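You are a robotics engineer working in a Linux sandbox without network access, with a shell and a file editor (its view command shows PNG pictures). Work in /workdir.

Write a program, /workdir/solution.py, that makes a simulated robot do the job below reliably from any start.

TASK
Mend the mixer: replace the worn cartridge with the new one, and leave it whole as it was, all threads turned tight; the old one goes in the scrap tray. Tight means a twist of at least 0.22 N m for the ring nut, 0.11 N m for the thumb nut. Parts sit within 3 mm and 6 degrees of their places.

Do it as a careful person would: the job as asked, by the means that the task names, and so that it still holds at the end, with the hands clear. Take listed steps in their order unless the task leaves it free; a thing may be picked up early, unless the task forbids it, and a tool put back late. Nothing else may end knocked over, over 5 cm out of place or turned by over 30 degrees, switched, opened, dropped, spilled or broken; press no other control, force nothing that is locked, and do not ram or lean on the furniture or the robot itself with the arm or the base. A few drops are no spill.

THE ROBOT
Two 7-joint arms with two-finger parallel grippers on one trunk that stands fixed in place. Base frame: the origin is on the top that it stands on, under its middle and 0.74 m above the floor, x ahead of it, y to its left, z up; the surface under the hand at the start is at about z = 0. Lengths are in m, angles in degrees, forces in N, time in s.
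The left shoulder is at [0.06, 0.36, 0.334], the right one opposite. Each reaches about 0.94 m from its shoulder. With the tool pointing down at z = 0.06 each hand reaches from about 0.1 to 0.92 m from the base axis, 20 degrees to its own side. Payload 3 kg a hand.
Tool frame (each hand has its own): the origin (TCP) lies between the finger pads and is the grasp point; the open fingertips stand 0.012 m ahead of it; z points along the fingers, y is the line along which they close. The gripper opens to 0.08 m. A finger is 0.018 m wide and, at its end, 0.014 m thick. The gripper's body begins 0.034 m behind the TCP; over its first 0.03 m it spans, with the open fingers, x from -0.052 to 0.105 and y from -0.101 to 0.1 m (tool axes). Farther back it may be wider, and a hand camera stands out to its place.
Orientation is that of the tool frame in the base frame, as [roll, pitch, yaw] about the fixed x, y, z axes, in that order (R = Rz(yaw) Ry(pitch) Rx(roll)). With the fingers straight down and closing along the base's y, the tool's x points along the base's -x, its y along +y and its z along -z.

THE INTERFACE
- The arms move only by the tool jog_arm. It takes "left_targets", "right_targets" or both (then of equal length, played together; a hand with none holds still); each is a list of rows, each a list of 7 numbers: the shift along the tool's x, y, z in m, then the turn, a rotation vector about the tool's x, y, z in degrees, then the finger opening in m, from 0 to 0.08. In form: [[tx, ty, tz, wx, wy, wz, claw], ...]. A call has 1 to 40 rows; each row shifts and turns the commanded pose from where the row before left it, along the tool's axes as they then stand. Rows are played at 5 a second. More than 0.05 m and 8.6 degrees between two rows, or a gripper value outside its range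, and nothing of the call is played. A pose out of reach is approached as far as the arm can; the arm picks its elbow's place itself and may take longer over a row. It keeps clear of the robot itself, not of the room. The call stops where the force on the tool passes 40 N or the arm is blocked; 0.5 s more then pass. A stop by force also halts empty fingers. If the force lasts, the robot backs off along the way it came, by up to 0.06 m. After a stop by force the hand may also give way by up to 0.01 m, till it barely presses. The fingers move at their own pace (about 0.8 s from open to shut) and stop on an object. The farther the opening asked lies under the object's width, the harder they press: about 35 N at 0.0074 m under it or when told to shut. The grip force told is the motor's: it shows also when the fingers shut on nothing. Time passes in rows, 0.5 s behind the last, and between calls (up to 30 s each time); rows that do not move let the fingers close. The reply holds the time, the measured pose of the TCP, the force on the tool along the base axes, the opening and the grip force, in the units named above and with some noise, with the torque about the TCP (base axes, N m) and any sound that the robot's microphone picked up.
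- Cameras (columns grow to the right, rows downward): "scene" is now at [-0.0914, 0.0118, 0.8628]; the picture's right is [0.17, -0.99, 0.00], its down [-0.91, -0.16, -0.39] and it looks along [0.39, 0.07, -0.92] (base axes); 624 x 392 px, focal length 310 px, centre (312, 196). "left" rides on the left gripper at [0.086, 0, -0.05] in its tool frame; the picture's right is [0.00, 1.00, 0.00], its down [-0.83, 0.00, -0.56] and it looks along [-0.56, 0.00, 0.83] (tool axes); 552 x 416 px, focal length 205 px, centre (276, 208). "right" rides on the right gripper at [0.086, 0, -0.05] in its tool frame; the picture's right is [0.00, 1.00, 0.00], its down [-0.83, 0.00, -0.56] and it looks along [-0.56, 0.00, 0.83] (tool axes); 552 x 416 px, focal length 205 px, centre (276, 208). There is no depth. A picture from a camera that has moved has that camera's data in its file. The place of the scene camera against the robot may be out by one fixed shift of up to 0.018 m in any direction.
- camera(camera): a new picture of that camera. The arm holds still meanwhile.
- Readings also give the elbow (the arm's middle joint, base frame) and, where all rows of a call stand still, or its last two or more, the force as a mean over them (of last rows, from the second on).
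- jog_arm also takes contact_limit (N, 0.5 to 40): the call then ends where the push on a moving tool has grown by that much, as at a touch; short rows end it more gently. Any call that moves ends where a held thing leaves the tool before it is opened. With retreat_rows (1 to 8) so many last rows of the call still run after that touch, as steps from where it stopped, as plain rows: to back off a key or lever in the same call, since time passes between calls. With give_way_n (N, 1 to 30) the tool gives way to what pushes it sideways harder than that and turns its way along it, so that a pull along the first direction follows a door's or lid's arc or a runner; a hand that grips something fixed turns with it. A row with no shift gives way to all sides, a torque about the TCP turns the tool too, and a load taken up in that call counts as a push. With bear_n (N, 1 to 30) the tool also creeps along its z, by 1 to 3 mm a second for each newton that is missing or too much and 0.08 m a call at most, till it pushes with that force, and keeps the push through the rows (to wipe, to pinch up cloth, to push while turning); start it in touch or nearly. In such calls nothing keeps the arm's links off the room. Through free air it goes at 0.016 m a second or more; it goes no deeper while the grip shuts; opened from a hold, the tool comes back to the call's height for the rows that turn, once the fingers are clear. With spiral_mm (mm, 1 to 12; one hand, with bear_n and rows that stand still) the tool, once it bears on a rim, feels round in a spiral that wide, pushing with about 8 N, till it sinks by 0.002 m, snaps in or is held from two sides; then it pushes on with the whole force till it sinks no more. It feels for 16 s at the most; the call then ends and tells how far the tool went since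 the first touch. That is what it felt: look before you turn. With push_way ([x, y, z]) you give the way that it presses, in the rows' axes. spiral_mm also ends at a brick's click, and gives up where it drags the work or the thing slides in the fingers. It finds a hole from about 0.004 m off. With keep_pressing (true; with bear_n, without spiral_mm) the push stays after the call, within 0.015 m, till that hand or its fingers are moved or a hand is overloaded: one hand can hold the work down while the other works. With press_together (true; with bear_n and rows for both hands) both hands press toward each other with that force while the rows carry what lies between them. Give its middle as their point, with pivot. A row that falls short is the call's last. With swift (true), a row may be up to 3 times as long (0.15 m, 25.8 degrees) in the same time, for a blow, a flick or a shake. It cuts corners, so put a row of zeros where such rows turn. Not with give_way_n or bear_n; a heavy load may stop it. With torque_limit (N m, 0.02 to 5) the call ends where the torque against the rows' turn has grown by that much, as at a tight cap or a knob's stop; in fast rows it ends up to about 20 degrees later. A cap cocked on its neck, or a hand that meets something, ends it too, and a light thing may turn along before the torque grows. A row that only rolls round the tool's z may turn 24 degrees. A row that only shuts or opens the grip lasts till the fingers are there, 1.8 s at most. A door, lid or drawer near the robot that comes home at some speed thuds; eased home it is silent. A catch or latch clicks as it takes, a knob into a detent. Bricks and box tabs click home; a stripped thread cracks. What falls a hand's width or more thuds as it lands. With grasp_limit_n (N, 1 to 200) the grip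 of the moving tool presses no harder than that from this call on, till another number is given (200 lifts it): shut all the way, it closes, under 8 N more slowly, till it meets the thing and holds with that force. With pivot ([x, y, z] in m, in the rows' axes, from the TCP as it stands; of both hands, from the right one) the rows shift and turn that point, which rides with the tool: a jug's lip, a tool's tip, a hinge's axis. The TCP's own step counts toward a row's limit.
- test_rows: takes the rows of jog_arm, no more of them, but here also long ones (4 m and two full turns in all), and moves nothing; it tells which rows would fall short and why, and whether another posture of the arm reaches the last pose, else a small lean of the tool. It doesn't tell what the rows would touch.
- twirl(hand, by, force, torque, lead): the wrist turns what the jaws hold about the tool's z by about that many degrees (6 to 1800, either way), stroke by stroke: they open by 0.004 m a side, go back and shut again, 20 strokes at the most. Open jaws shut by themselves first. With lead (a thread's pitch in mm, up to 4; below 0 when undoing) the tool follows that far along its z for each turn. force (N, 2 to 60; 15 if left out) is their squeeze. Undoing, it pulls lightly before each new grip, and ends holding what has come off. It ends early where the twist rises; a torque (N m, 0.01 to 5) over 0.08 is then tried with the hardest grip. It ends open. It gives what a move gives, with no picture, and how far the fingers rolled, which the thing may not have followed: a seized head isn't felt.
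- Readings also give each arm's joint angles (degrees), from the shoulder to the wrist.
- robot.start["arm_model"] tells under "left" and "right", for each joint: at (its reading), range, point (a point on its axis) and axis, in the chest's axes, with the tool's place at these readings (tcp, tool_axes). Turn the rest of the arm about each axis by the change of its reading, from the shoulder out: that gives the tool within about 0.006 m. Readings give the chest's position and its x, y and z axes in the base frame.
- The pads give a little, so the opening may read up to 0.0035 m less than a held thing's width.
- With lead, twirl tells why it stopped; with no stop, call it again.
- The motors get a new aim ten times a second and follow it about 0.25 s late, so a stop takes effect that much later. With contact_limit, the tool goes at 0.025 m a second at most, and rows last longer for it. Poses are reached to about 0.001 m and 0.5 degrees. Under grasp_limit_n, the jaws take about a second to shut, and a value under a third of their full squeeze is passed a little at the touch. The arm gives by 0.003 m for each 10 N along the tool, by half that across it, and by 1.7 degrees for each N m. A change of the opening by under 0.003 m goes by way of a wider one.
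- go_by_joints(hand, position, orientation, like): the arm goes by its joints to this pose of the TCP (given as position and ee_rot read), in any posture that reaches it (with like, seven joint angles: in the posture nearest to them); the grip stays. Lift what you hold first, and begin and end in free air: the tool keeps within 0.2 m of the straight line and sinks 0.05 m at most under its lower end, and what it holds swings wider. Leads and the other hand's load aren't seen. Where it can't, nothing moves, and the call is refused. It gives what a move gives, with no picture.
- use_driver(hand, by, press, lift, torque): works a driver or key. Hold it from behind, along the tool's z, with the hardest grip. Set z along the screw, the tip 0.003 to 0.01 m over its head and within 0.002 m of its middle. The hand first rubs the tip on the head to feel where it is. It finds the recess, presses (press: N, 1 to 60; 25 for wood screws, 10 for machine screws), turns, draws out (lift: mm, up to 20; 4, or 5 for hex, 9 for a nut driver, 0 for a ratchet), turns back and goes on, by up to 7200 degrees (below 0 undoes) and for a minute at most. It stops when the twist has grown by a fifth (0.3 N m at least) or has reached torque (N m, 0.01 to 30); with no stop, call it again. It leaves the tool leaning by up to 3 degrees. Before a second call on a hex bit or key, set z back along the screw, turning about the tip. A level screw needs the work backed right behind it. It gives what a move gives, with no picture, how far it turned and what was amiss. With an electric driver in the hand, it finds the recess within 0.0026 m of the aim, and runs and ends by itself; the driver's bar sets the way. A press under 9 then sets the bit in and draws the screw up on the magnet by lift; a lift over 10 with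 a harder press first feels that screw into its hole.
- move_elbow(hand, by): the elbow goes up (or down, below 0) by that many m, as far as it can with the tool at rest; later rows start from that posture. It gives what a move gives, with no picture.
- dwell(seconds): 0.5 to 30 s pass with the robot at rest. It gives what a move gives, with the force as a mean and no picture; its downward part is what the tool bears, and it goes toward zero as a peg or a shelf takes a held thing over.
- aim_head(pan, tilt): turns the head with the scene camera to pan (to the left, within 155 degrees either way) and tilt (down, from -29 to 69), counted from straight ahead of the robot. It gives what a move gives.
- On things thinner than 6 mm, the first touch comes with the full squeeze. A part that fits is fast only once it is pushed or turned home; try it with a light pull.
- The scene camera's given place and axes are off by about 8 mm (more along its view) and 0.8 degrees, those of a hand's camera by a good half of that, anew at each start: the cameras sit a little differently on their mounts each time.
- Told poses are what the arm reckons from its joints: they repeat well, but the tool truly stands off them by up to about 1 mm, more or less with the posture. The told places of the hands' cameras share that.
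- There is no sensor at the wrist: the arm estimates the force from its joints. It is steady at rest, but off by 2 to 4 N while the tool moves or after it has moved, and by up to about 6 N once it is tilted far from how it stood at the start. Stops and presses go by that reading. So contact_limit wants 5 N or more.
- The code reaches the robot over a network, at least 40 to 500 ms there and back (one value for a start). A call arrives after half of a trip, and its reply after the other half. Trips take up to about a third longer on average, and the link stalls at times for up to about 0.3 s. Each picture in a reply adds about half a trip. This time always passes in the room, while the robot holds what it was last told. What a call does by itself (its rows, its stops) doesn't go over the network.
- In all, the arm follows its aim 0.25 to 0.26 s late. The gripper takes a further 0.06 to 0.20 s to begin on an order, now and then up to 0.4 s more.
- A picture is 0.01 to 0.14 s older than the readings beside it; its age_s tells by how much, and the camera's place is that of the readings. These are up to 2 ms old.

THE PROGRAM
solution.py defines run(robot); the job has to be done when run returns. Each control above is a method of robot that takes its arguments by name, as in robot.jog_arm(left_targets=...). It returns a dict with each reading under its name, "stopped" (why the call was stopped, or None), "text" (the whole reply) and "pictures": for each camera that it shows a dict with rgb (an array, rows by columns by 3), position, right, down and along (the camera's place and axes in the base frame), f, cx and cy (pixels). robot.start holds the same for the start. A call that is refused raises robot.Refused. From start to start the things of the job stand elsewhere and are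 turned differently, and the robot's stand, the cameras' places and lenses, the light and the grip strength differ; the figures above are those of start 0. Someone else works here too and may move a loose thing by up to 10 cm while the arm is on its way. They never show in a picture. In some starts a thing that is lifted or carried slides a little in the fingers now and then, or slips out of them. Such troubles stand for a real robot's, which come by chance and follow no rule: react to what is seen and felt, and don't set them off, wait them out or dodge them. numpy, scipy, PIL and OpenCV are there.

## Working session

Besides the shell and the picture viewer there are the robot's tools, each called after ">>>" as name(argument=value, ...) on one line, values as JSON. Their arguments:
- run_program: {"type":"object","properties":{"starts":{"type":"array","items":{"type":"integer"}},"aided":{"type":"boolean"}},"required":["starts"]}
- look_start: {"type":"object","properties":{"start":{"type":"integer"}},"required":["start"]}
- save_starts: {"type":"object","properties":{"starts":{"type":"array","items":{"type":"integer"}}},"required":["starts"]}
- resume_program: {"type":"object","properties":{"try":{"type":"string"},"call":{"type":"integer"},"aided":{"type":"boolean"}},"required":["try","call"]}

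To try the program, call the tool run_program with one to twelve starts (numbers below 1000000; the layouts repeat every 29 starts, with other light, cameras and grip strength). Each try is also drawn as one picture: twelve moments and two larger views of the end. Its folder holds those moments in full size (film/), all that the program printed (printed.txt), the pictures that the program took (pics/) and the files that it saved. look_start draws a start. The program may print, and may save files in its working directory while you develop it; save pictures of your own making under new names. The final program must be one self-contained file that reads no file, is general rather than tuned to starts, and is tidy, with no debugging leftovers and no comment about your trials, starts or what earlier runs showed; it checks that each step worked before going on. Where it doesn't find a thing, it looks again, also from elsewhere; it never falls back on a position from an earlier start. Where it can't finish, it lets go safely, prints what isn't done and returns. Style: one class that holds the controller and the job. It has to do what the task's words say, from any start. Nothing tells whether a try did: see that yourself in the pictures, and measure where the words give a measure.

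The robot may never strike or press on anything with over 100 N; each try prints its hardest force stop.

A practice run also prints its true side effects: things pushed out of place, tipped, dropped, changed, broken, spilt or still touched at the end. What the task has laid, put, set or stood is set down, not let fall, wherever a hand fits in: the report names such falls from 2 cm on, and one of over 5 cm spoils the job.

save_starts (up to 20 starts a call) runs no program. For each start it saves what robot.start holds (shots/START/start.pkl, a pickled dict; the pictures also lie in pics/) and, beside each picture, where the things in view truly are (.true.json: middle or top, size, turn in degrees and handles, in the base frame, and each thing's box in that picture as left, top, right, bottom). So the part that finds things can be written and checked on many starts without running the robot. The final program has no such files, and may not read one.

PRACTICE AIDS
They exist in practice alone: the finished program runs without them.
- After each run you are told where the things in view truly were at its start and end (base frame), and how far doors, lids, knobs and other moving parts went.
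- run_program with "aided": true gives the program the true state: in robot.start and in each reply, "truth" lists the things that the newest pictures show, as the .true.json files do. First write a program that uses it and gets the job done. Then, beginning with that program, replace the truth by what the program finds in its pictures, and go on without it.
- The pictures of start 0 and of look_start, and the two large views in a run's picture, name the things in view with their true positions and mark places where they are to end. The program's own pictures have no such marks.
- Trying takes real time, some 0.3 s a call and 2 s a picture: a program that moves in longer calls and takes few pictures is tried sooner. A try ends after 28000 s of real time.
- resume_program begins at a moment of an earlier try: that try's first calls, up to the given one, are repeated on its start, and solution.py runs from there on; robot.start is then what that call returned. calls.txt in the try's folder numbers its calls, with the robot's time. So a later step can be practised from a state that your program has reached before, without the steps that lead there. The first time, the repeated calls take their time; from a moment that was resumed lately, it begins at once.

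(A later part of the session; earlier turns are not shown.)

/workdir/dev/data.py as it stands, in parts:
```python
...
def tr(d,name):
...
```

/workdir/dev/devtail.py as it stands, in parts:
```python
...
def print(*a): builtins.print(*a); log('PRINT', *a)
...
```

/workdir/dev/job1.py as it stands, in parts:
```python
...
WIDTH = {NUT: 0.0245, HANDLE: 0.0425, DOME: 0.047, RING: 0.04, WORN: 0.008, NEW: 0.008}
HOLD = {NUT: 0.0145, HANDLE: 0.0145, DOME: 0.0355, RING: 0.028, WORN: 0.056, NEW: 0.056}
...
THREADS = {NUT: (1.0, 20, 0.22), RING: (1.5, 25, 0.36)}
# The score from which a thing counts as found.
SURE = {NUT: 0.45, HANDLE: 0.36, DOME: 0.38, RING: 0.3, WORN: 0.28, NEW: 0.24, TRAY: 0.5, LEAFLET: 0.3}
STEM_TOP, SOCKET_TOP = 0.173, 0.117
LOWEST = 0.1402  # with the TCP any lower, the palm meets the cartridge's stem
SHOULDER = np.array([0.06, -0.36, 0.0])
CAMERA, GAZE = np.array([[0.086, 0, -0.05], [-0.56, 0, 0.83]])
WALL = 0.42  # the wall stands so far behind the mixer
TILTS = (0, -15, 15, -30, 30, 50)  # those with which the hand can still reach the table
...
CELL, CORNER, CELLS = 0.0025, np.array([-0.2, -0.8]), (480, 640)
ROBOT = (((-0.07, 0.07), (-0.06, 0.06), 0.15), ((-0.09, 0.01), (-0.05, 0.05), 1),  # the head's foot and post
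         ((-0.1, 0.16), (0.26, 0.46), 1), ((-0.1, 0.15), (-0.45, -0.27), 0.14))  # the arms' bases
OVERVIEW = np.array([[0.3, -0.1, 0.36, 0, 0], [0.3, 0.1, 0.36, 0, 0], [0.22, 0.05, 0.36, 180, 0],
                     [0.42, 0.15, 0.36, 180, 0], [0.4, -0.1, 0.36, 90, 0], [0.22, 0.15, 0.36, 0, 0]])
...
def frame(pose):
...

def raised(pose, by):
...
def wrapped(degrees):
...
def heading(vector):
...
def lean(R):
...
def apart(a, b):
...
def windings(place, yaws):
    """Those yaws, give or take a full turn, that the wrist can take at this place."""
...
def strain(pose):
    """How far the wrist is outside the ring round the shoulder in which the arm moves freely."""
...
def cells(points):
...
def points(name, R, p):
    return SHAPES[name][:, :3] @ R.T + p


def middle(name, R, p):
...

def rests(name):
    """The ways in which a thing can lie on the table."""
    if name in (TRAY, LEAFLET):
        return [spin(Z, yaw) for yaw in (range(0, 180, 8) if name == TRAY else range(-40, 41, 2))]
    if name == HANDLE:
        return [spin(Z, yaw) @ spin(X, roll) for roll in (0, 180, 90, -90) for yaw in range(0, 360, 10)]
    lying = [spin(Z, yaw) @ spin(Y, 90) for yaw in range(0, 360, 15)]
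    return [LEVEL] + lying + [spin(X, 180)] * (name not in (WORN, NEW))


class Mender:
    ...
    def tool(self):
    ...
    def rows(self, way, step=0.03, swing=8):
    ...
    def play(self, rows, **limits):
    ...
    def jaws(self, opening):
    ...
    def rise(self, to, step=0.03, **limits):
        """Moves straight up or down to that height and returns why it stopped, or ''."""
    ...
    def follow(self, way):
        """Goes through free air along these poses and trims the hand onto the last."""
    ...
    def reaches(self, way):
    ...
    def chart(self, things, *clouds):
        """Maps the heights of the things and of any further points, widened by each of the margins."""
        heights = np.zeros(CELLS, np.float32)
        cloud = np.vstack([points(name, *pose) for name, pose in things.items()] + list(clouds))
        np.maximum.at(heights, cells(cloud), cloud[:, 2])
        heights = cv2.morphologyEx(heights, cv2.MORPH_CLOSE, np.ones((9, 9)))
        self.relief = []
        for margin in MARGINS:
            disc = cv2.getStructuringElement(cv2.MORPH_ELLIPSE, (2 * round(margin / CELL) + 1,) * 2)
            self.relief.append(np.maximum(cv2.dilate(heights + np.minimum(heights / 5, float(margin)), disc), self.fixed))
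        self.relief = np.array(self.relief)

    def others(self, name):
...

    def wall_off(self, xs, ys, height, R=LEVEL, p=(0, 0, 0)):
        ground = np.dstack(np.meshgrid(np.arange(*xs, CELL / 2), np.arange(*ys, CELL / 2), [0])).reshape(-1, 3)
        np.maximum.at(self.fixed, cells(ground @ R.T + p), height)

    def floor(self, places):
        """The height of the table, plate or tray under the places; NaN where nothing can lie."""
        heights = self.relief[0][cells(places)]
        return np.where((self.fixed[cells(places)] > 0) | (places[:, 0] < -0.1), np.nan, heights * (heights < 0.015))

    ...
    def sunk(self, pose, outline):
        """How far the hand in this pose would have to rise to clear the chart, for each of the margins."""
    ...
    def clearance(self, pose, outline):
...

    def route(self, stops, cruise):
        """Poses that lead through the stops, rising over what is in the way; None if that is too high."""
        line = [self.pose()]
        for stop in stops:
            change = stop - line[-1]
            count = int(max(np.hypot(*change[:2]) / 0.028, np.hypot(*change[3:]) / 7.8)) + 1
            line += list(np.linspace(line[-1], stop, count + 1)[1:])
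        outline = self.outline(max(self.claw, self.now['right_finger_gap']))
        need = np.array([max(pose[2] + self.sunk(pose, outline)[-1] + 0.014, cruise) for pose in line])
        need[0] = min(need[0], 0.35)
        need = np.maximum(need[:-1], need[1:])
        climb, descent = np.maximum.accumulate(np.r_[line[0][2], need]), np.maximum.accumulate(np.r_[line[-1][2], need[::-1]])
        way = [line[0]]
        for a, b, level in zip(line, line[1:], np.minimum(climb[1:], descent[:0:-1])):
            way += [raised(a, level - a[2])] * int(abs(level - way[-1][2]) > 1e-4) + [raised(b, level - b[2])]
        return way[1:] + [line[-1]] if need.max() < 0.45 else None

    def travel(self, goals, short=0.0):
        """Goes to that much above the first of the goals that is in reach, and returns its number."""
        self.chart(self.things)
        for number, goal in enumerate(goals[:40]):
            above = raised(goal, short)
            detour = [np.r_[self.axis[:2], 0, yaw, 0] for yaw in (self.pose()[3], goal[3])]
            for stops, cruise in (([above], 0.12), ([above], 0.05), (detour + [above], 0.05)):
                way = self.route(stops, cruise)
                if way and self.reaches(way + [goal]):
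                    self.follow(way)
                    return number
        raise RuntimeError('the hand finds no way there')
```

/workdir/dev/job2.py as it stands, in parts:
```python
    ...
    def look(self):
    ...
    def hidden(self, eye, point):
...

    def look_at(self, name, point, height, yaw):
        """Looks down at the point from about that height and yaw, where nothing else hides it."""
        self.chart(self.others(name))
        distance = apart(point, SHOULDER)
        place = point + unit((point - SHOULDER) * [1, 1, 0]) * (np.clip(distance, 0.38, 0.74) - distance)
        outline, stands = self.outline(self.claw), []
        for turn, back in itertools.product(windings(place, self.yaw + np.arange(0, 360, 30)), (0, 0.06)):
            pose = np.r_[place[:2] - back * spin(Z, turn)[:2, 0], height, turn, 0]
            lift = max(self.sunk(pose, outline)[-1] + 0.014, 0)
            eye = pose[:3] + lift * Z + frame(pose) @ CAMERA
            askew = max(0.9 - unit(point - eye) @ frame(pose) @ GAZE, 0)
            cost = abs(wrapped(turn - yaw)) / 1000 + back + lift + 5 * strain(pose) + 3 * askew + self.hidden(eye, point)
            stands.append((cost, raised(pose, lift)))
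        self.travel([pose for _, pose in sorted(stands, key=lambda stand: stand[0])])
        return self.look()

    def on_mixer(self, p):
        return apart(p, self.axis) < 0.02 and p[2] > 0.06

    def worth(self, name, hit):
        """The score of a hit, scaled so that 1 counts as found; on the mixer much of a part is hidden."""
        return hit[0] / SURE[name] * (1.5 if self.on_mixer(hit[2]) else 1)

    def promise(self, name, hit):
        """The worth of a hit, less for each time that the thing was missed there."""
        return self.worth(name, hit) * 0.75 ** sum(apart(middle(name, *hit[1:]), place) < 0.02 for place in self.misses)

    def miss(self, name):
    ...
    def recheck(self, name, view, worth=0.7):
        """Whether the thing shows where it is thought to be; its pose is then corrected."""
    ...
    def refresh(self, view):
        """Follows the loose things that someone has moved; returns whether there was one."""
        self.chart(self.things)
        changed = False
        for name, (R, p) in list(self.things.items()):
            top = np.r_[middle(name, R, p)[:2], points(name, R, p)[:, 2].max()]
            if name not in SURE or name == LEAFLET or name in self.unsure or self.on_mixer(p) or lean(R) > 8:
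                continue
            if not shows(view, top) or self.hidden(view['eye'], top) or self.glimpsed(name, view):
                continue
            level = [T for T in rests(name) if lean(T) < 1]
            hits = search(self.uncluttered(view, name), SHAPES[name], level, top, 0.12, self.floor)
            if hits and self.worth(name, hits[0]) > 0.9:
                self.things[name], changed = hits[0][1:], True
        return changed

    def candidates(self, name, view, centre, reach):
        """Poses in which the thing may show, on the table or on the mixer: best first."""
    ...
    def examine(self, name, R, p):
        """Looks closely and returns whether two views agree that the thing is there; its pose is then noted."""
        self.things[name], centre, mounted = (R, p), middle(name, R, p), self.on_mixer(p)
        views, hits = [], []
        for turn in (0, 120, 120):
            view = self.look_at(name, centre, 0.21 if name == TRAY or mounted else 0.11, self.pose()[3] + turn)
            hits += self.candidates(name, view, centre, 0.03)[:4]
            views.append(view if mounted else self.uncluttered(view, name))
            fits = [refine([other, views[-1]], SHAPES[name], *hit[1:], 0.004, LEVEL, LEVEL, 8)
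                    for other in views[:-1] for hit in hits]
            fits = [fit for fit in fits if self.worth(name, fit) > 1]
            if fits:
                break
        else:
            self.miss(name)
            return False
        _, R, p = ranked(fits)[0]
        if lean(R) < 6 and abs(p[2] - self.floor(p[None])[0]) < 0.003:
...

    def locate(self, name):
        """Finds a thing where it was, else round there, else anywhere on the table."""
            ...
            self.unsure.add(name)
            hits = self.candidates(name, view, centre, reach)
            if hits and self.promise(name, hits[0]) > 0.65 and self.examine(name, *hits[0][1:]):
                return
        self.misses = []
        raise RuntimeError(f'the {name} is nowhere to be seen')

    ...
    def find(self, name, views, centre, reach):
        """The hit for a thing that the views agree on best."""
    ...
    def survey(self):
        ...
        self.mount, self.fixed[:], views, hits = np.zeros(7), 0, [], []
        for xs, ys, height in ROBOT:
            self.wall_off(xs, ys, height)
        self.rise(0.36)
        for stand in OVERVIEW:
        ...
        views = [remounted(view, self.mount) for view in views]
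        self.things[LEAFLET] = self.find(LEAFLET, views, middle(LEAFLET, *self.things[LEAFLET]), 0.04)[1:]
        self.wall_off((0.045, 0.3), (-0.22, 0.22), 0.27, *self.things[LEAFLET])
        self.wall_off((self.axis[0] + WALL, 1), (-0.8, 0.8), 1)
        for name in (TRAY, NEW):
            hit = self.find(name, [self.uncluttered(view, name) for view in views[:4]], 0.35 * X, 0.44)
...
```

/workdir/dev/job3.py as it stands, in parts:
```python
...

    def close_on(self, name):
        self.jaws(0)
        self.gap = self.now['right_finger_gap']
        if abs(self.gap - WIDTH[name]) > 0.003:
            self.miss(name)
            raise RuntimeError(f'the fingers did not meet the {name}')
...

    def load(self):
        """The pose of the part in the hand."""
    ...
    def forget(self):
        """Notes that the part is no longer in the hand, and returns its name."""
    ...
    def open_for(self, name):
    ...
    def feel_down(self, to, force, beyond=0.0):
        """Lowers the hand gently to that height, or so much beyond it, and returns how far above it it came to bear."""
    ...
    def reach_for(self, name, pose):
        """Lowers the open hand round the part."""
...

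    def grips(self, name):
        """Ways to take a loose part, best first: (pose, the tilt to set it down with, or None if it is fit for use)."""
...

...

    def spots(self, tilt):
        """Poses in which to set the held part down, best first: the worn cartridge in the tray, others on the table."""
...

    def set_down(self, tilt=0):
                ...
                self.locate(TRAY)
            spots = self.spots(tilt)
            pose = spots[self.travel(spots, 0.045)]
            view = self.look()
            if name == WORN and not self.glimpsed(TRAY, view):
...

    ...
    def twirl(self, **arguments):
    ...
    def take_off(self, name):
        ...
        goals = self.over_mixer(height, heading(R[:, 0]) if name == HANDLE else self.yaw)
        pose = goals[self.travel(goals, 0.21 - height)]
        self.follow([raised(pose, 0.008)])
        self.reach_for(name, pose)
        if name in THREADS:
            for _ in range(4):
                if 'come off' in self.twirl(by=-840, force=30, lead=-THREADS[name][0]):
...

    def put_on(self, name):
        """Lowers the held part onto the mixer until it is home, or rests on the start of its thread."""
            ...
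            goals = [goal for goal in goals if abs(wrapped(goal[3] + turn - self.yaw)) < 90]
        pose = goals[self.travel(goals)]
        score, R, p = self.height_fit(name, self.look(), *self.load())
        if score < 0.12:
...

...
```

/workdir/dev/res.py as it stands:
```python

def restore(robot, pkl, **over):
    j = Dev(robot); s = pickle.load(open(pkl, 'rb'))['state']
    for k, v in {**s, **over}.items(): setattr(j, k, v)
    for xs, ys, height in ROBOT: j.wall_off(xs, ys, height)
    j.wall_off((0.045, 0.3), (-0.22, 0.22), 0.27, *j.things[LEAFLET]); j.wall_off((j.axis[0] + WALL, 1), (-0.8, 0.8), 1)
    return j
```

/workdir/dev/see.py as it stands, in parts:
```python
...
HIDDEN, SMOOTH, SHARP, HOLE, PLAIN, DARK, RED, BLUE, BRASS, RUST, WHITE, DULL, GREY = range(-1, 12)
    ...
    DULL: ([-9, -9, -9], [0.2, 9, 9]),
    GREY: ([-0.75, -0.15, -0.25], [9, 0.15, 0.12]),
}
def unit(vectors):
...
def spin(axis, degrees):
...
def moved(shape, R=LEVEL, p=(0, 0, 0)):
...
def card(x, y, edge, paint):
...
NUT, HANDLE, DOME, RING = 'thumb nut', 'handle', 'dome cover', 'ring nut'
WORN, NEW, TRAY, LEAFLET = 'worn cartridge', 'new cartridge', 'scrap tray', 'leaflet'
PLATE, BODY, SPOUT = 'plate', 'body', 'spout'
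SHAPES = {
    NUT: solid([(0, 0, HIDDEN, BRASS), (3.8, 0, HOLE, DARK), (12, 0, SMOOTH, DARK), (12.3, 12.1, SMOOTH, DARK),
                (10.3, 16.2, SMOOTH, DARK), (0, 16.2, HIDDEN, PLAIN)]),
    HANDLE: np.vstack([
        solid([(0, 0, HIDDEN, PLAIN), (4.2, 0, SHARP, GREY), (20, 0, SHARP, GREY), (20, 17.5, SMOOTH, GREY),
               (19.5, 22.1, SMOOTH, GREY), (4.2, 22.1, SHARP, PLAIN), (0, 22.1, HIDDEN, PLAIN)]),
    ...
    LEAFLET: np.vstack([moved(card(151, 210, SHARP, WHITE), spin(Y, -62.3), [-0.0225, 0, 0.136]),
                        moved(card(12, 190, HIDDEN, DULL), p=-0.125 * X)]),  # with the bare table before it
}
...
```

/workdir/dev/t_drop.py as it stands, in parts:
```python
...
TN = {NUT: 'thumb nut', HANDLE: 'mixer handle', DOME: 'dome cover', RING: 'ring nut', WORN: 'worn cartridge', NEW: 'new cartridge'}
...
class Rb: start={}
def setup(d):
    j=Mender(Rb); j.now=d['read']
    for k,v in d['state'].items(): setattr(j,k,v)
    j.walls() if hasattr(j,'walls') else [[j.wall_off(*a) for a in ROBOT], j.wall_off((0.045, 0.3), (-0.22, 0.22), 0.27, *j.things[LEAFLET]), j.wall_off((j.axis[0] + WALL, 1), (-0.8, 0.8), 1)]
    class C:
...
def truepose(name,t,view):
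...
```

View /workdir/pics/m1.png

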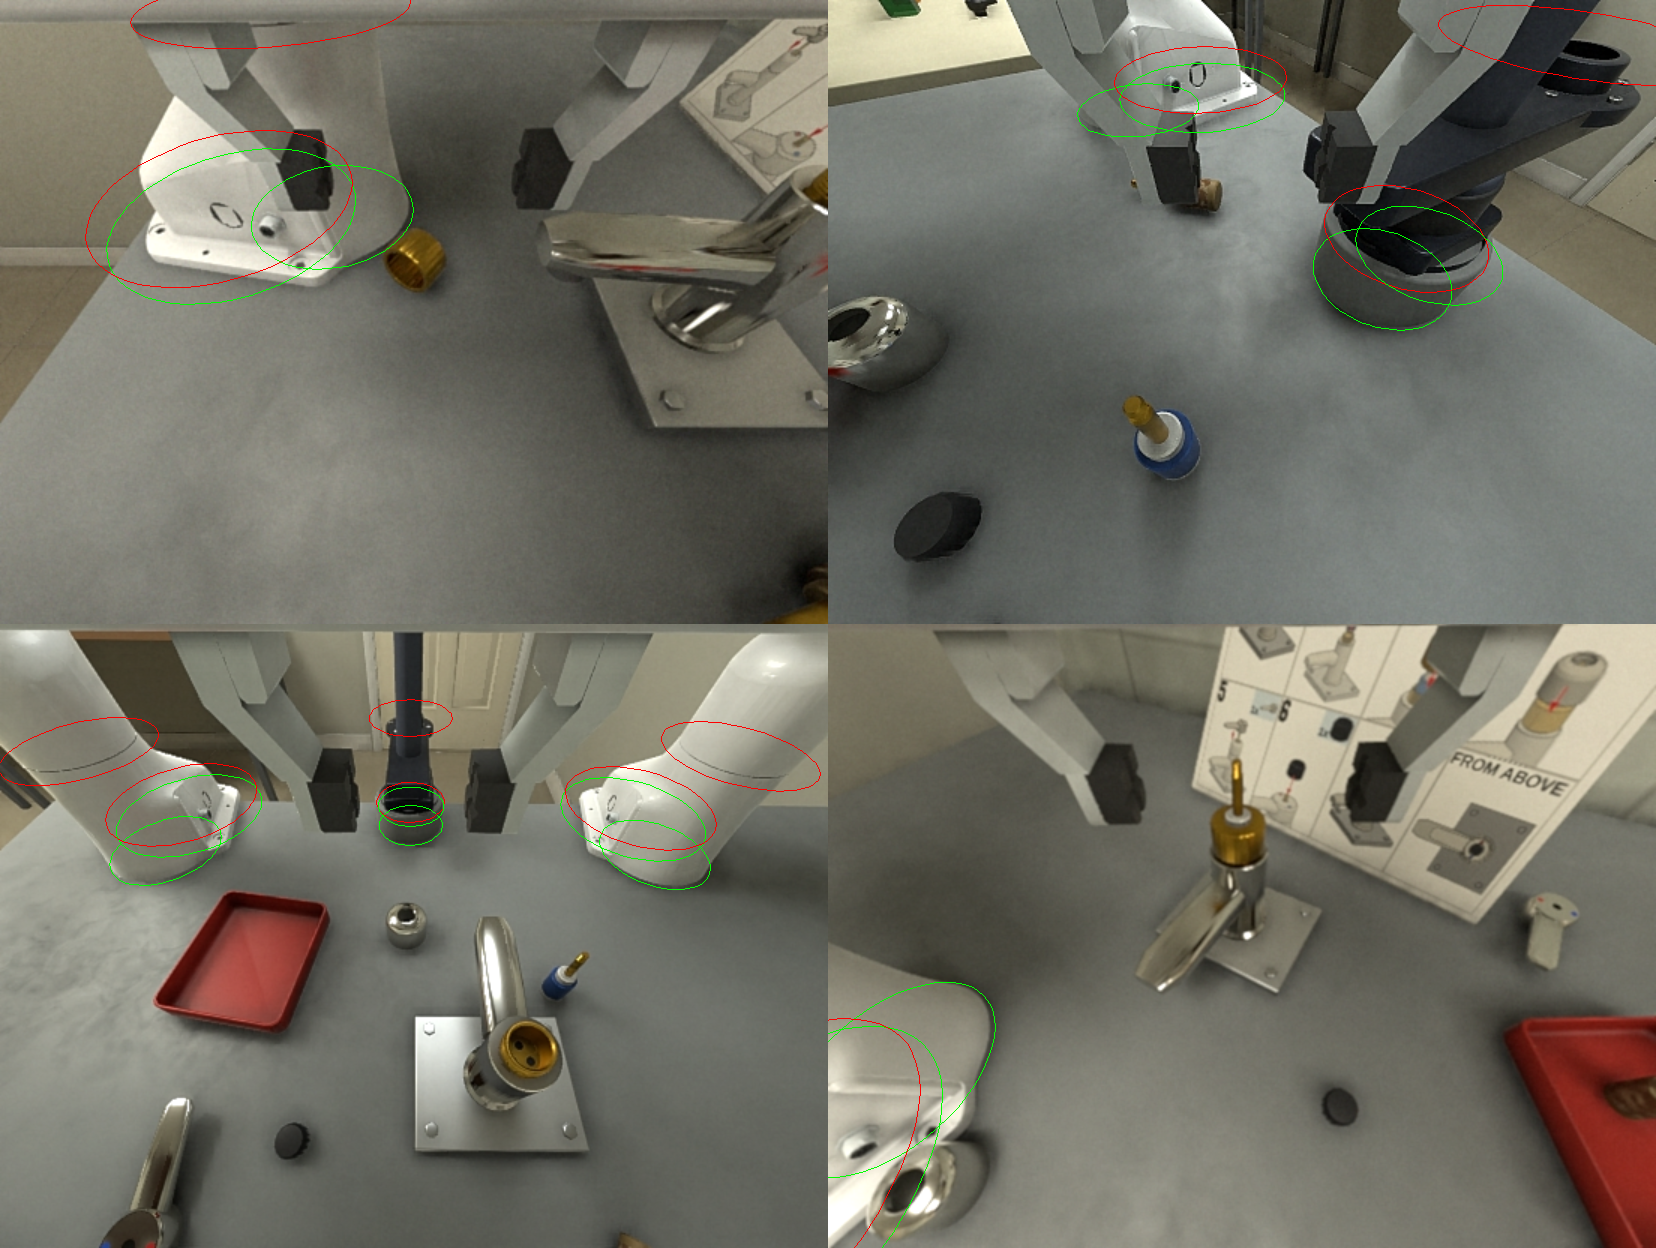

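```bash
cd /workdir/runs; sed -n '103,125p' 037_start7/log.txt | cut -c1-220; tail -12 037_start7/calls.txt; echo; tail -22 037_start13/log.txt | cut -c1-200; grep -n -B8 -A3 'Trouble: the hand finds' 037_start1/log.txt | sed -n '1,14p' | cut -c1-200
```

```text
    = candidates dome cover view [0.12 0.1  0.02] 0.2200 -> [12: (0.29 lean 90 [0.0275 0.0514 0.0242]) (0.27 lean 90 [0.0003 0.0508 0.0242])]  cpu 1.6
    examine dome cover lean 90 [0.0275 0.0514 0.0242] t=388.9
PRINT Trouble: the hand did not arrive: it fell short.
remove dome cover t=406.6
  locate dome cover t=406.6
    unreachable [  0.083   0.101   0.22  209.801   0.   ]
    unreachable [  0.083   0.101   0.22  209.801   0.   ]
    picture 29 at [  0.083   0.101   0.22  209.5     0.   ]
    = candidates dome cover view [0.0313 0.0712 0.0342] 0.1600 -> [12: (0.29 lean 90 [-0.0202  0.0466  0.0242]) (0.24 lean 90 [0.0621 0.0127 0.0242])]  cpu 1.4
    examine dome cover lean 90 [-0.0202  0.0466  0.0242] t=414.2
PRINT Trouble: the hand finds no way there.
remove dome cover t=417.1
  locate dome cover t=417.1
PRINT Trouble: the hand finds no way there.
remove dome cover t=418.3
  locate dome cover t=418.3
PRINT Trouble: the hand finds no way there.
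remove dome cover t=419.4
  locate dome cover t=419.4
PRINT Trouble: the hand finds no way there.
PRINT Giving up: 6 attempts failed. Not done: take off the dome cover; take off the ring nut; take off the worn cartridge; fit the new cartridge; fit the ring nut; fit the dome cover; fit the handle; fit the thumb nut; l
withdraw t=419.4
  = withdraw -> None  cpu 0.0
170 407.0 s test_rows
171 407.1 s test_rows
172 414.2 s jog_arm
173 414.3 s camera
174 417.1 s jog_arm
175 418.3 s jog_arm
176 419.4 s jog_arm
177 420.7 s jog_arm
178 420.9 s test_rows
179 428.3 s jog_arm
180 429.4 s jog_arm
181 430.4 s jog_arm

      = examine -> True ERR [ 4.1  1.1 -0.7] tilt 89/99 cpu 1.4
    = locate -> None ERR [ 4.1  1.1 -0.7] tilt 89/99 cpu 5.9
  pick ring nut t=621.9
    = grips ring nut -> [0: ]  cpu 0.0
PRINT Trouble: the hand finds no way there.
install ring nut t=625.6
  locate ring nut t=625.6
PRINT Trouble: the hand finds no way there.
install ring nut t=626.9
  locate ring nut t=626.9
PRINT Trouble: the hand finds no way there.
install ring nut t=628.2
  locate ring nut t=628.2
PRINT Trouble: the hand finds no way there.
install ring nut t=629.5
  locate ring nut t=629.5
PRINT Trouble: the hand finds no way there.
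PRINT Giving up: 6 attempts failed. Not done: fit the ring nut; fit the dome cover; fit the handle; fit the thumb nut; leave the worn cartridge in the tray.
withdraw t=629.5
PRINT Trouble: the hand finds no way there.
  = withdraw -> None  cpu 0.0
PRINT t 633.3 pictures 33 lowest elbow (0.487, 0.0741, -0.072) cpu 49
284-      examine handle lean 5 [0.3668 0.0782 0.1453] t=920.7
285-        picture 54 at [ 0.394  0.081  0.223 29.8   -0.1  ]
286-        = candidates handle view [0.3937 0.0816 0.159 ] 0.0300 -> [13: (0.17 lean 5 [0.3712 0.081  0.1452]) (0.11 lean 90 [0.3374 0.0592 0.02  ])]  cpu 0.6
287-        picture 55 at [  0.394   0.082   0.224 149.901   0.4  ]
288-        = candidates handle view [0.3937 0.0816 0.159 ] 0.0300 -> [13: (0.13 lean 1 [0.3689 0.0757 0.1777]) (0.11 lean 180 [0.4085 0.074  0.0383])]  cpu 0.6
289-        picture 56 at [  0.394   0.082   0.224 -30.199   0.3  ]
290-        = candidates handle view [0.3937 0.0816 0.159 ] 0.0300 -> [13: (0.16 lean 5 [0.3692 0.0822 0.1418]) (0.13 lean 90 [0.3908 0.109  0.02  ])]  cpu 0.6
291-        = examine -> False ERR [123.3 -52.8 139.3] tilt 90/5 cpu 8.1
292:PRINT Trouble: the hand finds no way there.
293-install handle t=952.5
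294-  locate handle t=952.5
295-    picture 57 at [  0.394   0.082   0.224 -30.1    -0.1  ]
--
348-      picture 79 at [ 0.726 -0.419  0.109 -0.201  0.1  ]
```

```bash
cd /workdir/dev; cat > ed.py <<'E'
def sub(f, *pairs):
    s=open(f).read()
    for a,b in pairs:
        assert s.count(a)==1,(f,a,s.count(a))
        s=s.replace(a,b)
    open(f,'w').write(s)
def between(f, a, b, new):
    s=open(f).read(); i=s.index(a); j=s.index(b,i+1) if b else len(s)
    open(f,'w').write(s[:i]+new+s[j:])
E
python - <<'E'
from ed import *
sub('see.py',
("GREY: ([-0.75, -0.15, -0.25], [9, 0.15, 0.12]),","CHROME: ([-0.9, -0.15, -0.25], [9, 9, 0.15]),"),
("moved(card(12, 190, HIDDEN, DULL), p=-0.125 * X)]),  # with the bare table before it","moved(card(12, 190, HIDDEN, DULL), p=-0.125 * X)]),  # with a strip of bare table before it"))
for f in ('see.py','job1.py','job2.py','job3.py'):
    s=open(f).read(); open(f,'w').write(s.replace('GREY','CHROME'))
sub('job1.py',
("SURE = {NUT: 0.45, HANDLE: 0.36, DOME: 0.38, RING: 0.3, WORN: 0.28, NEW: 0.24, TRAY: 0.5, LEAFLET: 0.3}",
 "SURE = {NUT: 0.4, HANDLE: 0.33, DOME: 0.34, RING: 0.3, WORN: 0.23, NEW: 0.22, TRAY: 0.45}"),
("CAMERA, GAZE = np.array([[0.086, 0, -0.05], [-0.56, 0, 0.83]])","CAMERA, GAZE = np.array([[0.086, 0, -0.05], [-0.47, 0, 0.88]])  # GAZE: the middle of its view clear of the fingers"),
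("""ROBOT = (((-0.07, 0.07), (-0.06, 0.06), 0.15), ((-0.09, 0.01), (-0.05, 0.05), 1),  # the head's foot and post
         ((-0.1, 0.16), (0.26, 0.46), 1), ((-0.1, 0.15), (-0.45, -0.27), 0.14))  # the arms' bases
""","""GROUND = CORNER + CELL * (np.dstack(np.indices(CELLS)) + 0.5)
# Pillars (x, y to both sides, radius, height) that stand for the head's post and the arms' bases.
ROBOT = ((0, 0, 0.055, 0.13), (-0.04, 0, 0.05, 1), (0.06, 0.36, 0.08, 1), (-0.02, 0.36, 0.085, 0.14), (0.02, 0.31, 0.055, 0.02))
"""),
("    return SHAPES[name][:, :3] @ R.T + p\n","    return SHAPES[name][SHAPES[name][:, 12] != DULL, :3] @ R.T + p\n"),
("""        heights = cv2.morphologyEx(heights, cv2.MORPH_CLOSE, np.ones((9, 9)))
""","""        heights = np.maximum(cv2.morphologyEx(heights, cv2.MORPH_CLOSE, np.ones((9, 9))), self.fixed)
"""),
("np.maximum(cv2.dilate(heights + np.minimum(heights / 5, float(margin)), disc), self.fixed)","cv2.dilate(heights + np.minimum(heights / 5, float(margin)), disc)"),
("        return np.where((self.fixed[cells(places)] > 0) | (places[:, 0] < -0.1), np.nan, heights * (heights < 0.015))",
 "        return np.where((self.fixed[cells(places)] > 0) | (places[:, 0] < -0.1), np.nan, heights * (heights < 0.015))"),
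)
between('job1.py',"    def wall_off(","    def floor(",'''    def wall_off(self, where, height):
        self.fixed[where] = np.maximum(self.fixed[where], height)

''')
between('job1.py',"    def route(",None,'''    def route(self, stops, cruise):
        """Poses that lead through the stops, rising over what is in the way; None if that is too high."""
        line = [self.pose()]
        for stop in stops:
            change = stop - line[-1]
            count = int(max(np.hypot(*change[:2]) / 0.028, np.hypot(*change[3:]) / 7.8)) + 1
            line += list(np.linspace(line[-1], stop, count + 1)[1:])
        outline = self.outline(max(self.claw, self.now['right_finger_gap']))
        need = np.array([np.maximum(pose[2] + self.sunk(pose, outline) + 0.014, cruise) for pose in line])
        if need[1:, 0].max() > CEILING:
            return None
        need = np.where(need < CEILING, need, cruise).max(1)
        need = np.maximum(need[:-1], need[1:])
        climb, descent = np.maximum.accumulate(np.r_[line[0][2], need]), np.maximum.accumulate(np.r_[line[-1][2], need[::-1]])
        way = [line[0]]
        for a, b, level in zip(line, line[1:], np.minimum(climb[1:], descent[:0:-1])):
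            way += [raised(a, level - a[2])] * int(abs(level - way[-1][2]) > 1e-4) + [raised(b, level - b[2])]
        return way[1:] + [line[-1]]

    def approach(self, goals, short=0.0):
        """Goes to that much above the first of the goals that is in reach, and returns its number, or None."""
        self.chart(self.things)
        failed = []
        for number, goal in enumerate(goals):
            if failed.count(tuple(goal[3:])) > 1 or len(failed) > 40:
                continue
            above = raised(goal, short)
            detour = [np.r_[MIDWAY, self.pose()[3:]], np.r_[MIDWAY, goal[3:]]]
            for stops, cruise in (([above], 0.12), ([above], 0.05), (detour + [above], 0.12)):
                way = self.route(stops, cruise)
                if way and self.reaches(way + [goal]):
                    self.follow(way)
                    return number
            failed.append(tuple(goal[3:]))
        return None

    def travel(self, goals, short=0.0):
        number = self.approach(goals, short)
        if number is None:
            raise RuntimeError('the hand finds no way there')
        return goals[number]
''')
sub('job1.py',("SHOULDER = np.array([0.06, -0.36, 0.0])\n","CEILING = 0.45  # the hand goes over nothing higher\nSHOULDER, MIDWAY = np.array([[0.06, -0.36, 0], [0.4, -0.08, 0]])\n"))
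between('job2.py',"    def look_at(","    def on_mixer(",'''    def look_at(self, name, point, height, yaw):
        """Looks down at the point from about that height and yaw, where nothing else hides it."""
        self.chart(self.others(name))
        distance = apart(point, SHOULDER)
        place = point + unit((point - SHOULDER) * [1, 1, 0]) * (np.clip(distance, 0.38, 0.74) - distance)
        outline, stands = self.outline(self.claw), []
        yaws = windings(place, self.yaw + np.arange(0, 360, 30))
        for turn, (back, tilt) in itertools.product(yaws, ((0, 0), (0.06, 0), (0, -20), (0.1, -20))):
            pose = np.r_[place[:2] - back * spin(Z, turn)[:2, 0], height, turn, tilt]
            pose = raised(pose, max(self.sunk(pose, outline)[-1] + 0.014, 0))
            eye = pose[:3] + frame(pose) @ CAMERA
            askew = max(0.91 - unit(point - eye) @ frame(pose) @ GAZE, 0)
            effort = abs(wrapped(turn - yaw)) / 1000 + back + pose[2] - tilt / 300 + 5 * strain(pose)
            stands.append((effort + 3 * askew + self.hidden(eye, point), pose))
        self.approach([pose for _, pose in sorted(stands, key=lambda stand: stand[0]) if pose[2] < CEILING])
        return self.look()

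''')
sub('job2.py',
("(1.5 if self.on_mixer(hit[2]) else 1)","(1.3 if self.on_mixer(hit[2]) else 1)"),
("name not in SURE or name == LEAFLET or name in","name not in SURE or name in"),
("""        self.things[name], centre, mounted = (R, p), middle(name, R, p), self.on_mixer(p)
""","""        self.things[name], centre, mounted = (R, p), middle(name, R, p), self.on_mixer(p)
"""),
("""            hits += self.candidates(name, view, centre, 0.03)[:4]
""","""            hits += [hit for hit in self.candidates(name, view, centre, 0.03) if self.on_mixer(hit[2]) == mounted][:4]
"""),
("""            hits = self.candidates(name, view, centre, reach)
            if hits and self.promise(name, hits[0]) > 0.65 and self.examine(name, *hits[0][1:]):
                return
""","""            for hit in self.candidates(name, view, centre, reach):
                if self.promise(name, hit) > 0.75 and self.examine(name, *hit[1:]):
                    return
"""),
("* 0.75 ** sum(apart(middle(name, *hit[1:]), place) < 0.02 for","* 0.7 ** sum(apart(middle(name, *hit[1:]), place) < 0.03 for"),
("""        for xs, ys, height in ROBOT:
            self.wall_off(xs, ys, height)
""","""        for x, y, radius, height in ROBOT:
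            self.wall_off(np.hypot(GROUND[..., 0] - x, np.abs(GROUND[..., 1]) - y) < radius, height)
"""),
("""        self.things[LEAFLET] = self.find(LEAFLET, views, middle(LEAFLET, *self.things[LEAFLET]), 0.04)[1:]
        self.wall_off((0.045, 0.3), (-0.22, 0.22), 0.27, *self.things[LEAFLET])
        self.wall_off((self.axis[0] + WALL, 1), (-0.8, 0.8), 1)
""","""        R, p = self.things[LEAFLET] = self.find(LEAFLET, views, self.things[LEAFLET][1], 0.05)[1:]
        self.wall_off((np.abs((GROUND - p[:2]) @ R[:2, :2] - [0.2, 0]) < [0.16, 0.215]).all(2), 0.27)
        self.wall_off(GROUND[..., 0] > self.axis[0] + WALL, 1)
"""),
)
sub('job3.py',
("""    def close_on(self, name):
        self.jaws(0)
        self.gap = self.now['right_finger_gap']
        if abs(self.gap - WIDTH[name]) > 0.003:
""","""    def close_on(self, name):
        self.jaws(0)
        self.gap = self.now['right_finger_gap']
        if abs(self.gap - (LEVER if flipped(name, self.things[name][0]) else WIDTH[name])) > 0.003:
"""),
("            pose = spots[self.travel(spots, 0.045)]\n","            pose = self.travel(spots, 0.045)\n"),
("        pose = goals[self.travel(goals, 0.21 - height)]\n","        pose = self.travel(goals, 0.21 - height)\n"),
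("        pose = goals[self.travel(goals)]\n","        pose = self.travel(goals)\n"),
("""            spots = self.spots(tilt)
            pose = self.travel(spots, 0.045)""","""            pose = self.travel(self.spots(tilt), 0.045)"""),
)
sub('job1.py',
("def rests(name):",'''def flipped(name, R):
    return name == HANDLE and lean(R) > 150


def rests(name):'''),
("STEM_TOP, SOCKET_TOP = 0.173, 0.117\n","STEM_TOP, SOCKET_TOP = 0.173, 0.117\nLEVER = 0.024  # the width of the handle's lever\n"))
between('job3.py',"    def grips(","    def spots(",'''    def holds(self, name):
        """Ways to hold a loose part: (cost, pose, the tilt to set it down with, or None if it is then fit for use)."""
        R, p = self.things[name]
        along = heading(R[:, 0] if name == HANDLE else R[:, 2])
        if flipped(name, R):
            for yaw in windings(p, [along]):
                yield 1, np.r_[p + R @ [-0.055, 0, 0.012], yaw, -30], 85
        if name == HANDLE and lean(R) > 30:
            return
        yaws = (along, along + 180) if name == HANDLE or 8 < lean(R) < 172 else range(0, 360, 10)
        for yaw, tilt in itertools.product(windings(p, yaws), TILTS):
            pose = np.r_[p + HOLD[name] * R[:, 2], yaw, tilt]
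            if tilt or lean(R) > 6:
                centre = pose[:3] if name in (WORN, NEW) else p + SHAPES[name][:, 2].max() / 2 * R[:, 2]
                pose[:3] = centre - 0.006 * frame(pose)[:, 2]
            x, _, z = frame([0, 0, 0, yaw, 0]).T @ R[:, 2]
            needed = wrapped(180 - heading([z, x])) if lean(R) < 140 else 90 if tilt < 0 else -90
            then = np.clip(tilt + needed, min(TILTS), max(TILTS))
            if name == WORN or tilt == 0 and lean(R) < 6:
                yield 0, pose, None
            else:
                yield (1, pose, then) if abs(tilt + needed - then) < 15 else (2, pose, tilt)

    def grips(self, name):
        """The holds for which there is room, best first."""
        self.chart(self.others(name))
        outline, cloud, found = self.outline(self.opening), points(name, *self.things[name]), []
        for cost, pose, then in self.holds(name):
            lift = max(self.sunk(pose, outline)[1] + 0.002, 0)
            if lift < 0.008 and ((cloud - pose[:3]) @ frame(pose)[:, 2]).min() > -0.03:
                pose = raised(pose, lift)
                cost += 2 * strain(pose) - 4 * self.clearance(pose, outline) + abs(pose[4]) / 500
                found.append((cost + abs(pose[3] - self.yaw) / 1e4, pose, then))
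        return [way[1:] for way in sorted(found, key=lambda way: way[0])]

    def crowding(self, places):
        """How unfit the places are for a part to stand on, by the chart."""
        room = CELL * cv2.distanceTransform(np.uint8(self.relief[0] < 0.008), cv2.DIST_L2, 5)
        costs = [0.3 * abs(apart(place, SHOULDER) - 0.46) + 0.25 * apart(place, self.axis) for place in places]
        return costs - np.minimum(room[cells(places)], 0.1)

    def pushes(self, name):
        """Ways to push a loose part toward the open with shut fingers, best first: (pose, shift)."""
        R, p = self.things[name]
        centre, cloud = middle(name, R, p), points(name, R, p)[::5]
        foot, top = cloud[:, 2].min(), cloud[:, 2].max()
        self.chart({other: pose for other, pose in self.others(name).items() if other != SPOUT})
        core = np.vstack([centre + (cloud - centre) * share for share in (0.3, 0.7)])
        shifts = [length * spin(Z, way)[:, 0] for way in range(0, 360, 15) for length in (0.03, 0.06)]
        shifts = [shift for shift in shifts
                  if self.relief[0][cells(np.vstack([core + shift / 2, core + shift]))].max() < foot + 0.005]
        self.chart(self.others(name))
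        outline, found = self.outline(0), []
        for shift, cost in zip(shifts, self.crowding(centre + np.reshape(shifts, (-1, 3)))):
            way = unit(shift)
            cost -= 0.2 * abs(way @ R[:, 2]) * (name == HANDLE)  # this topples a handle that stands on its edge
            for yaw, tilt in itertools.product(windings(p, range(0, 360, 30)), (0, -30, 30, 50)):
                pose = np.r_[centre[:2], foot + 0.55 * (top - foot), yaw, tilt]
                hand = outline @ frame(pose).T
                pose[:3] -= np.r_[0.012 * frame(pose)[:2, 2], hand[:, 2].min()]
                front = (hand[hand[:, 2] + pose[2] < top] + pose[:3]) @ way
                pose[:3] += ((cloud @ way).min() - front.max() - 0.006) * way
                path = [pose + np.r_[share * (shift + 0.006 * way), 0, 0] for share in np.linspace(0, 1, 5)]
                lift = max(0, *(self.sunk(step, outline)[1] + 0.002 for step in path))
                if lift < 0.45 * (top - foot) - 0.006:
                    found.append((cost + strain(pose) + lift + abs(tilt) / 5000, raised(pose, lift), shift + 0.006 * way))
        return [way[1:] for way in sorted(found, key=lambda way: way[0])]

    def shove(self, name):
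        self.jaws(0)
        ways = self.pushes(name)
        number = self.approach([pose for pose, _ in ways], 0.05)
        if number is None:
            self.miss(name)
            raise RuntimeError(f'the {name} lies out of reach')
        pose, shift = ways[number]
        if self.feel_down(pose[2], 6) < 0.004:
            self.play(self.rows([pose + np.r_[shift, 0, 0]], 0.005), contact_limit=10)
            self.play(self.rows([pose + np.r_[0.85 * shift, 0, 0]]) * (not self.now['stopped']))
        self.rise(pose[2] + 0.05)
        self.open_for(name)
        self.unsure.add(name)
        self.locate(name)

    def pick(self, name):
        """Takes a loose part up; returns the tilt to set it down with, or None if it is fit for use."""
        self.open_for(name)
        for _ in range(5):
            ways, (R, p) = self.grips(name), self.things[name]
            short = max(points(name, R, p)[:, 2].max() - HOLD[name] + 0.035, 0.045)
            number = self.approach([pose for pose, _ in ways], short)
            if number is not None:
                break
            self.shove(name)
        else:
            raise RuntimeError(f'there is no room to take the {name}')
        pose, then = ways[number]
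        if not self.recheck(name, self.look(), 1 if then is None else 0.8):
            self.miss(name)
            raise RuntimeError(f'the {name} is no longer where it was')
        T, q = self.things[name]
        pose = np.r_[q + T @ R.T @ (pose[:3] - p), pose[3] + heading((T @ R.T)[:, 0]), pose[4]]
        self.follow([raised(pose, short)])
        self.reach_for(name, pose)
        self.close_on(name)
        self.rise(pose[2] + 0.04)
        return then

    def parking(self):
        """Open places on the table, each with its cost."""
        self.chart(self.things, points(WORN, *self.things[TRAY]))
        places = np.array(list(itertools.product(np.arange(0.18, 0.6, 0.03), np.arange(-0.36, 0.3, 0.03), [0])))
        return [(cost, place) for cost, place in zip(self.crowding(places), places) if 0.38 < apart(place, SHOULDER) < 0.7]

''')
between('job3.py',"""        if name in THREADS:
            for _ in range(4):""","    def put_on(",'''        for _ in range(3 if name in THREADS else 0):
            if 'come off' in self.twirl(by=-840, force=30, lead=-THREADS[name][0]):
                break
            self.follow([np.r_[pose[:3], self.pose()[3:]]])
        self.things[name] = spin(Z, heading(R[:, 0])), self.tool()[1] - HOLD[name] * Z
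        self.close_on(name)
        top = SOCKET_TOP if name in (WORN, NEW) else STEM_TOP
        if (self.rise(self.tool()[1][2] + 0.008, 0.002, contact_limit=12 if name in THREADS else 35)
                or self.rise(top + HOLD[name] + 0.018, 0.01)):
            self.miss(self.forget())
            raise RuntimeError(f'the {name} does not come off')

''')
s=open('res.py').read()
s=s[:s.index("    for xs, ys")]+"""    walls(j)
    return j
"""
open('res.py','w').write(s)
W='''def walls(j):
    for x, y, radius, height in ROBOT: j.wall_off(np.hypot(GROUND[..., 0] - x, np.abs(GROUND[..., 1]) - y) < radius, height)
    R, p = j.things[LEAFLET]
    j.wall_off((np.abs((GROUND - p[:2]) @ R[:2, :2] - [0.2, 0]) < [0.16, 0.215]).all(2), 0.27); j.wall_off(GROUND[..., 0] > j.axis[0] + WALL, 1)
'''
open('res.py','a').write(W)
s=open('t_drop.py').read()
i=s.index("    j.walls() if"); j=s.index("\n",i)
s=s[:i]+"    walls(j)"+s[j:]
s=s.replace("def setup(d):",W+"def setup(d):")
open('t_drop.py','w').write(s)
E
./build.sh; cat > t_tmp.py <<'E'
from t_drop import *
import time
for r,k,name in ((2,34,NEW),(10,26,NEW),(22,38,NEW),(13,33,RING),(1,14,HANDLE),(22,14,HANDLE),(22,26,DOME),(4,29,DOME),(9,34,WORN),(6,21,WORN),(11,33,DOME),(7,24,DOME),(14,22,WORN),(13,20,WORN),(10,21,WORN),(1,41,HANDLE)):
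    d=load(glob.glob(f'/workdir/runs/037_start{r}/v{k:03d}*')[0]); j,v=setup(d)
    s,R,p=truepose(name,tr(d,TN[name]),v); j.things[name]=R,p; j.opening=max(WIDTH[name],0.014)+0.02
    g=j.grips(name); t=time.time(); P=j.pushes(name)
    print(r,name,'lean %.0f'%lean(R),middle(name,R,p).round(3),'axis',j.axis[:2].round(3),'grips',len(g),g and g[0][0][3:].round(),g and g[0][1],'| pushes',len(P),P and (P[0][0].round(3),P[0][1].round(3)),'%.1fs'%(time.time()-t))
E
python t_tmp.py
```

```text
1118 final.py
2 new cartridge lean 90 [0.227 0.185 0.012] axis [0.321 0.23 ] grips 0 [] [] | pushes 11 (array([  0.316,   0.179,   0.033,  90.   , -30.   ]), array([-0.066,  0.   ,  0.   ])) 1.5s
10 new cartridge lean 92 [0.337 0.144 0.023] axis [0.373 0.18 ] grips 0 [] [] | pushes 10 (array([  0.395,   0.123,   0.045,  90.   , -30.   ]), array([-0.035,  0.009,  0.   ])) 1.5s
22 new cartridge lean 91 [0.303 0.041 0.013] axis [0.372 0.08 ] grips 0 [] [] | pushes 7 (array([  0.297,  -0.1  ,   0.03 , -30.   , -30.   ]), array([0.   , 0.036, 0.   ])) 0.8s
13 ring nut lean 88 [0.137 0.275 0.02 ] axis [0.322 0.23 ] grips 0 [] [] | pushes 0 [] 1.8s
1 handle lean 179 [ 0.258 -0.047  0.012] axis [0.372 0.08 ] grips 1 [  0. -30.] 85 | pushes 558 (array([ 0.313, -0.078,  0.028,  0.   ,  0.   ]), array([-0.031,  0.018,  0.   ])) 2.3s
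22 handle lean 173 [0.281 0.108 0.01 ] axis [0.372 0.08 ] grips 0 [] [] | pushes 43 (array([  0.404,   0.19 ,   0.031, 120.   ,  50.   ]), array([-0.057, -0.033,  0.   ])) 1.5s
22 dome cover lean 89 [0.467 0.097 0.022] axis [0.372 0.08 ] grips 0 [] [] | pushes 108 (array([  0.457,   0.137,   0.036, 210.   ,   0.   ]), array([ 0.017, -0.064,  0.   ])) 1.8s
4 dome cover lean 90 [ 0.374 -0.073  0.027] axis [0.322 0.181] grips 0 [] [] | pushes 498 (array([ 0.418, -0.085,  0.046,  0.   ,  0.   ]), array([-0.035,  0.009,  0.   ])) 1.1s
9 worn cartridge lean 91 [ 0.096 -0.151  0.013] axis [0.322 0.129] grips 1 [136.  15.] None | pushes 200 (array([ 0.156, -0.177,  0.029, 30.   , 50.   ]), array([-0.031,  0.018,  0.   ])) 2.8s
6 worn cartridge lean 89 [0.511 0.151 0.013] axis [0.371 0.08 ] grips 0 [] [] | pushes 20 (array([0.521, 0.191, 0.026, 0.   , 0.   ]), array([-0.017, -0.064,  0.   ])) 1.5s
11 dome cover lean 9 [0.037 0.244 0.02 ] axis [0.322 0.18 ] grips 0 [] [] | pushes 0 [] 1.4s
7 dome cover lean 2 [ 0.407 -0.026  0.018] axis [0.372 0.08 ] grips 7 [-30.   0.] None | pushes 8 (array([  0.439,   0.006,   0.039, 120.   ,   0.   ]), array([-0.025, -0.025,  0.   ])) 1.0s
14 worn cartridge lean 88 [0.468 0.013 0.016] axis [0.323 0.13 ] grips 0 [] [] | pushes 0 [] 1.6s
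13 worn cartridge lean 87 [0.311 0.086 0.014] axis [0.322 0.23 ] grips 0 [] [] | pushes 41 (array([ 0.368,  0.101,  0.026, 90.   ,  0.   ]), array([-0.064, -0.017,  0.   ])) 1.5s
10 worn cartridge lean 89 [0.271 0.048 0.015] axis [0.373 0.18 ] grips 0 [] [] | pushes 91 (array([ 0.305,  0.057,  0.028, 90.   ,  0.   ]), array([-0.035, -0.009,  0.   ])) 1.6s
1 handle lean 86 [0.272 0.139 0.013] axis [0.372 0.08 ] grips 0 [] [] | pushes 0 [] 0.0s
```

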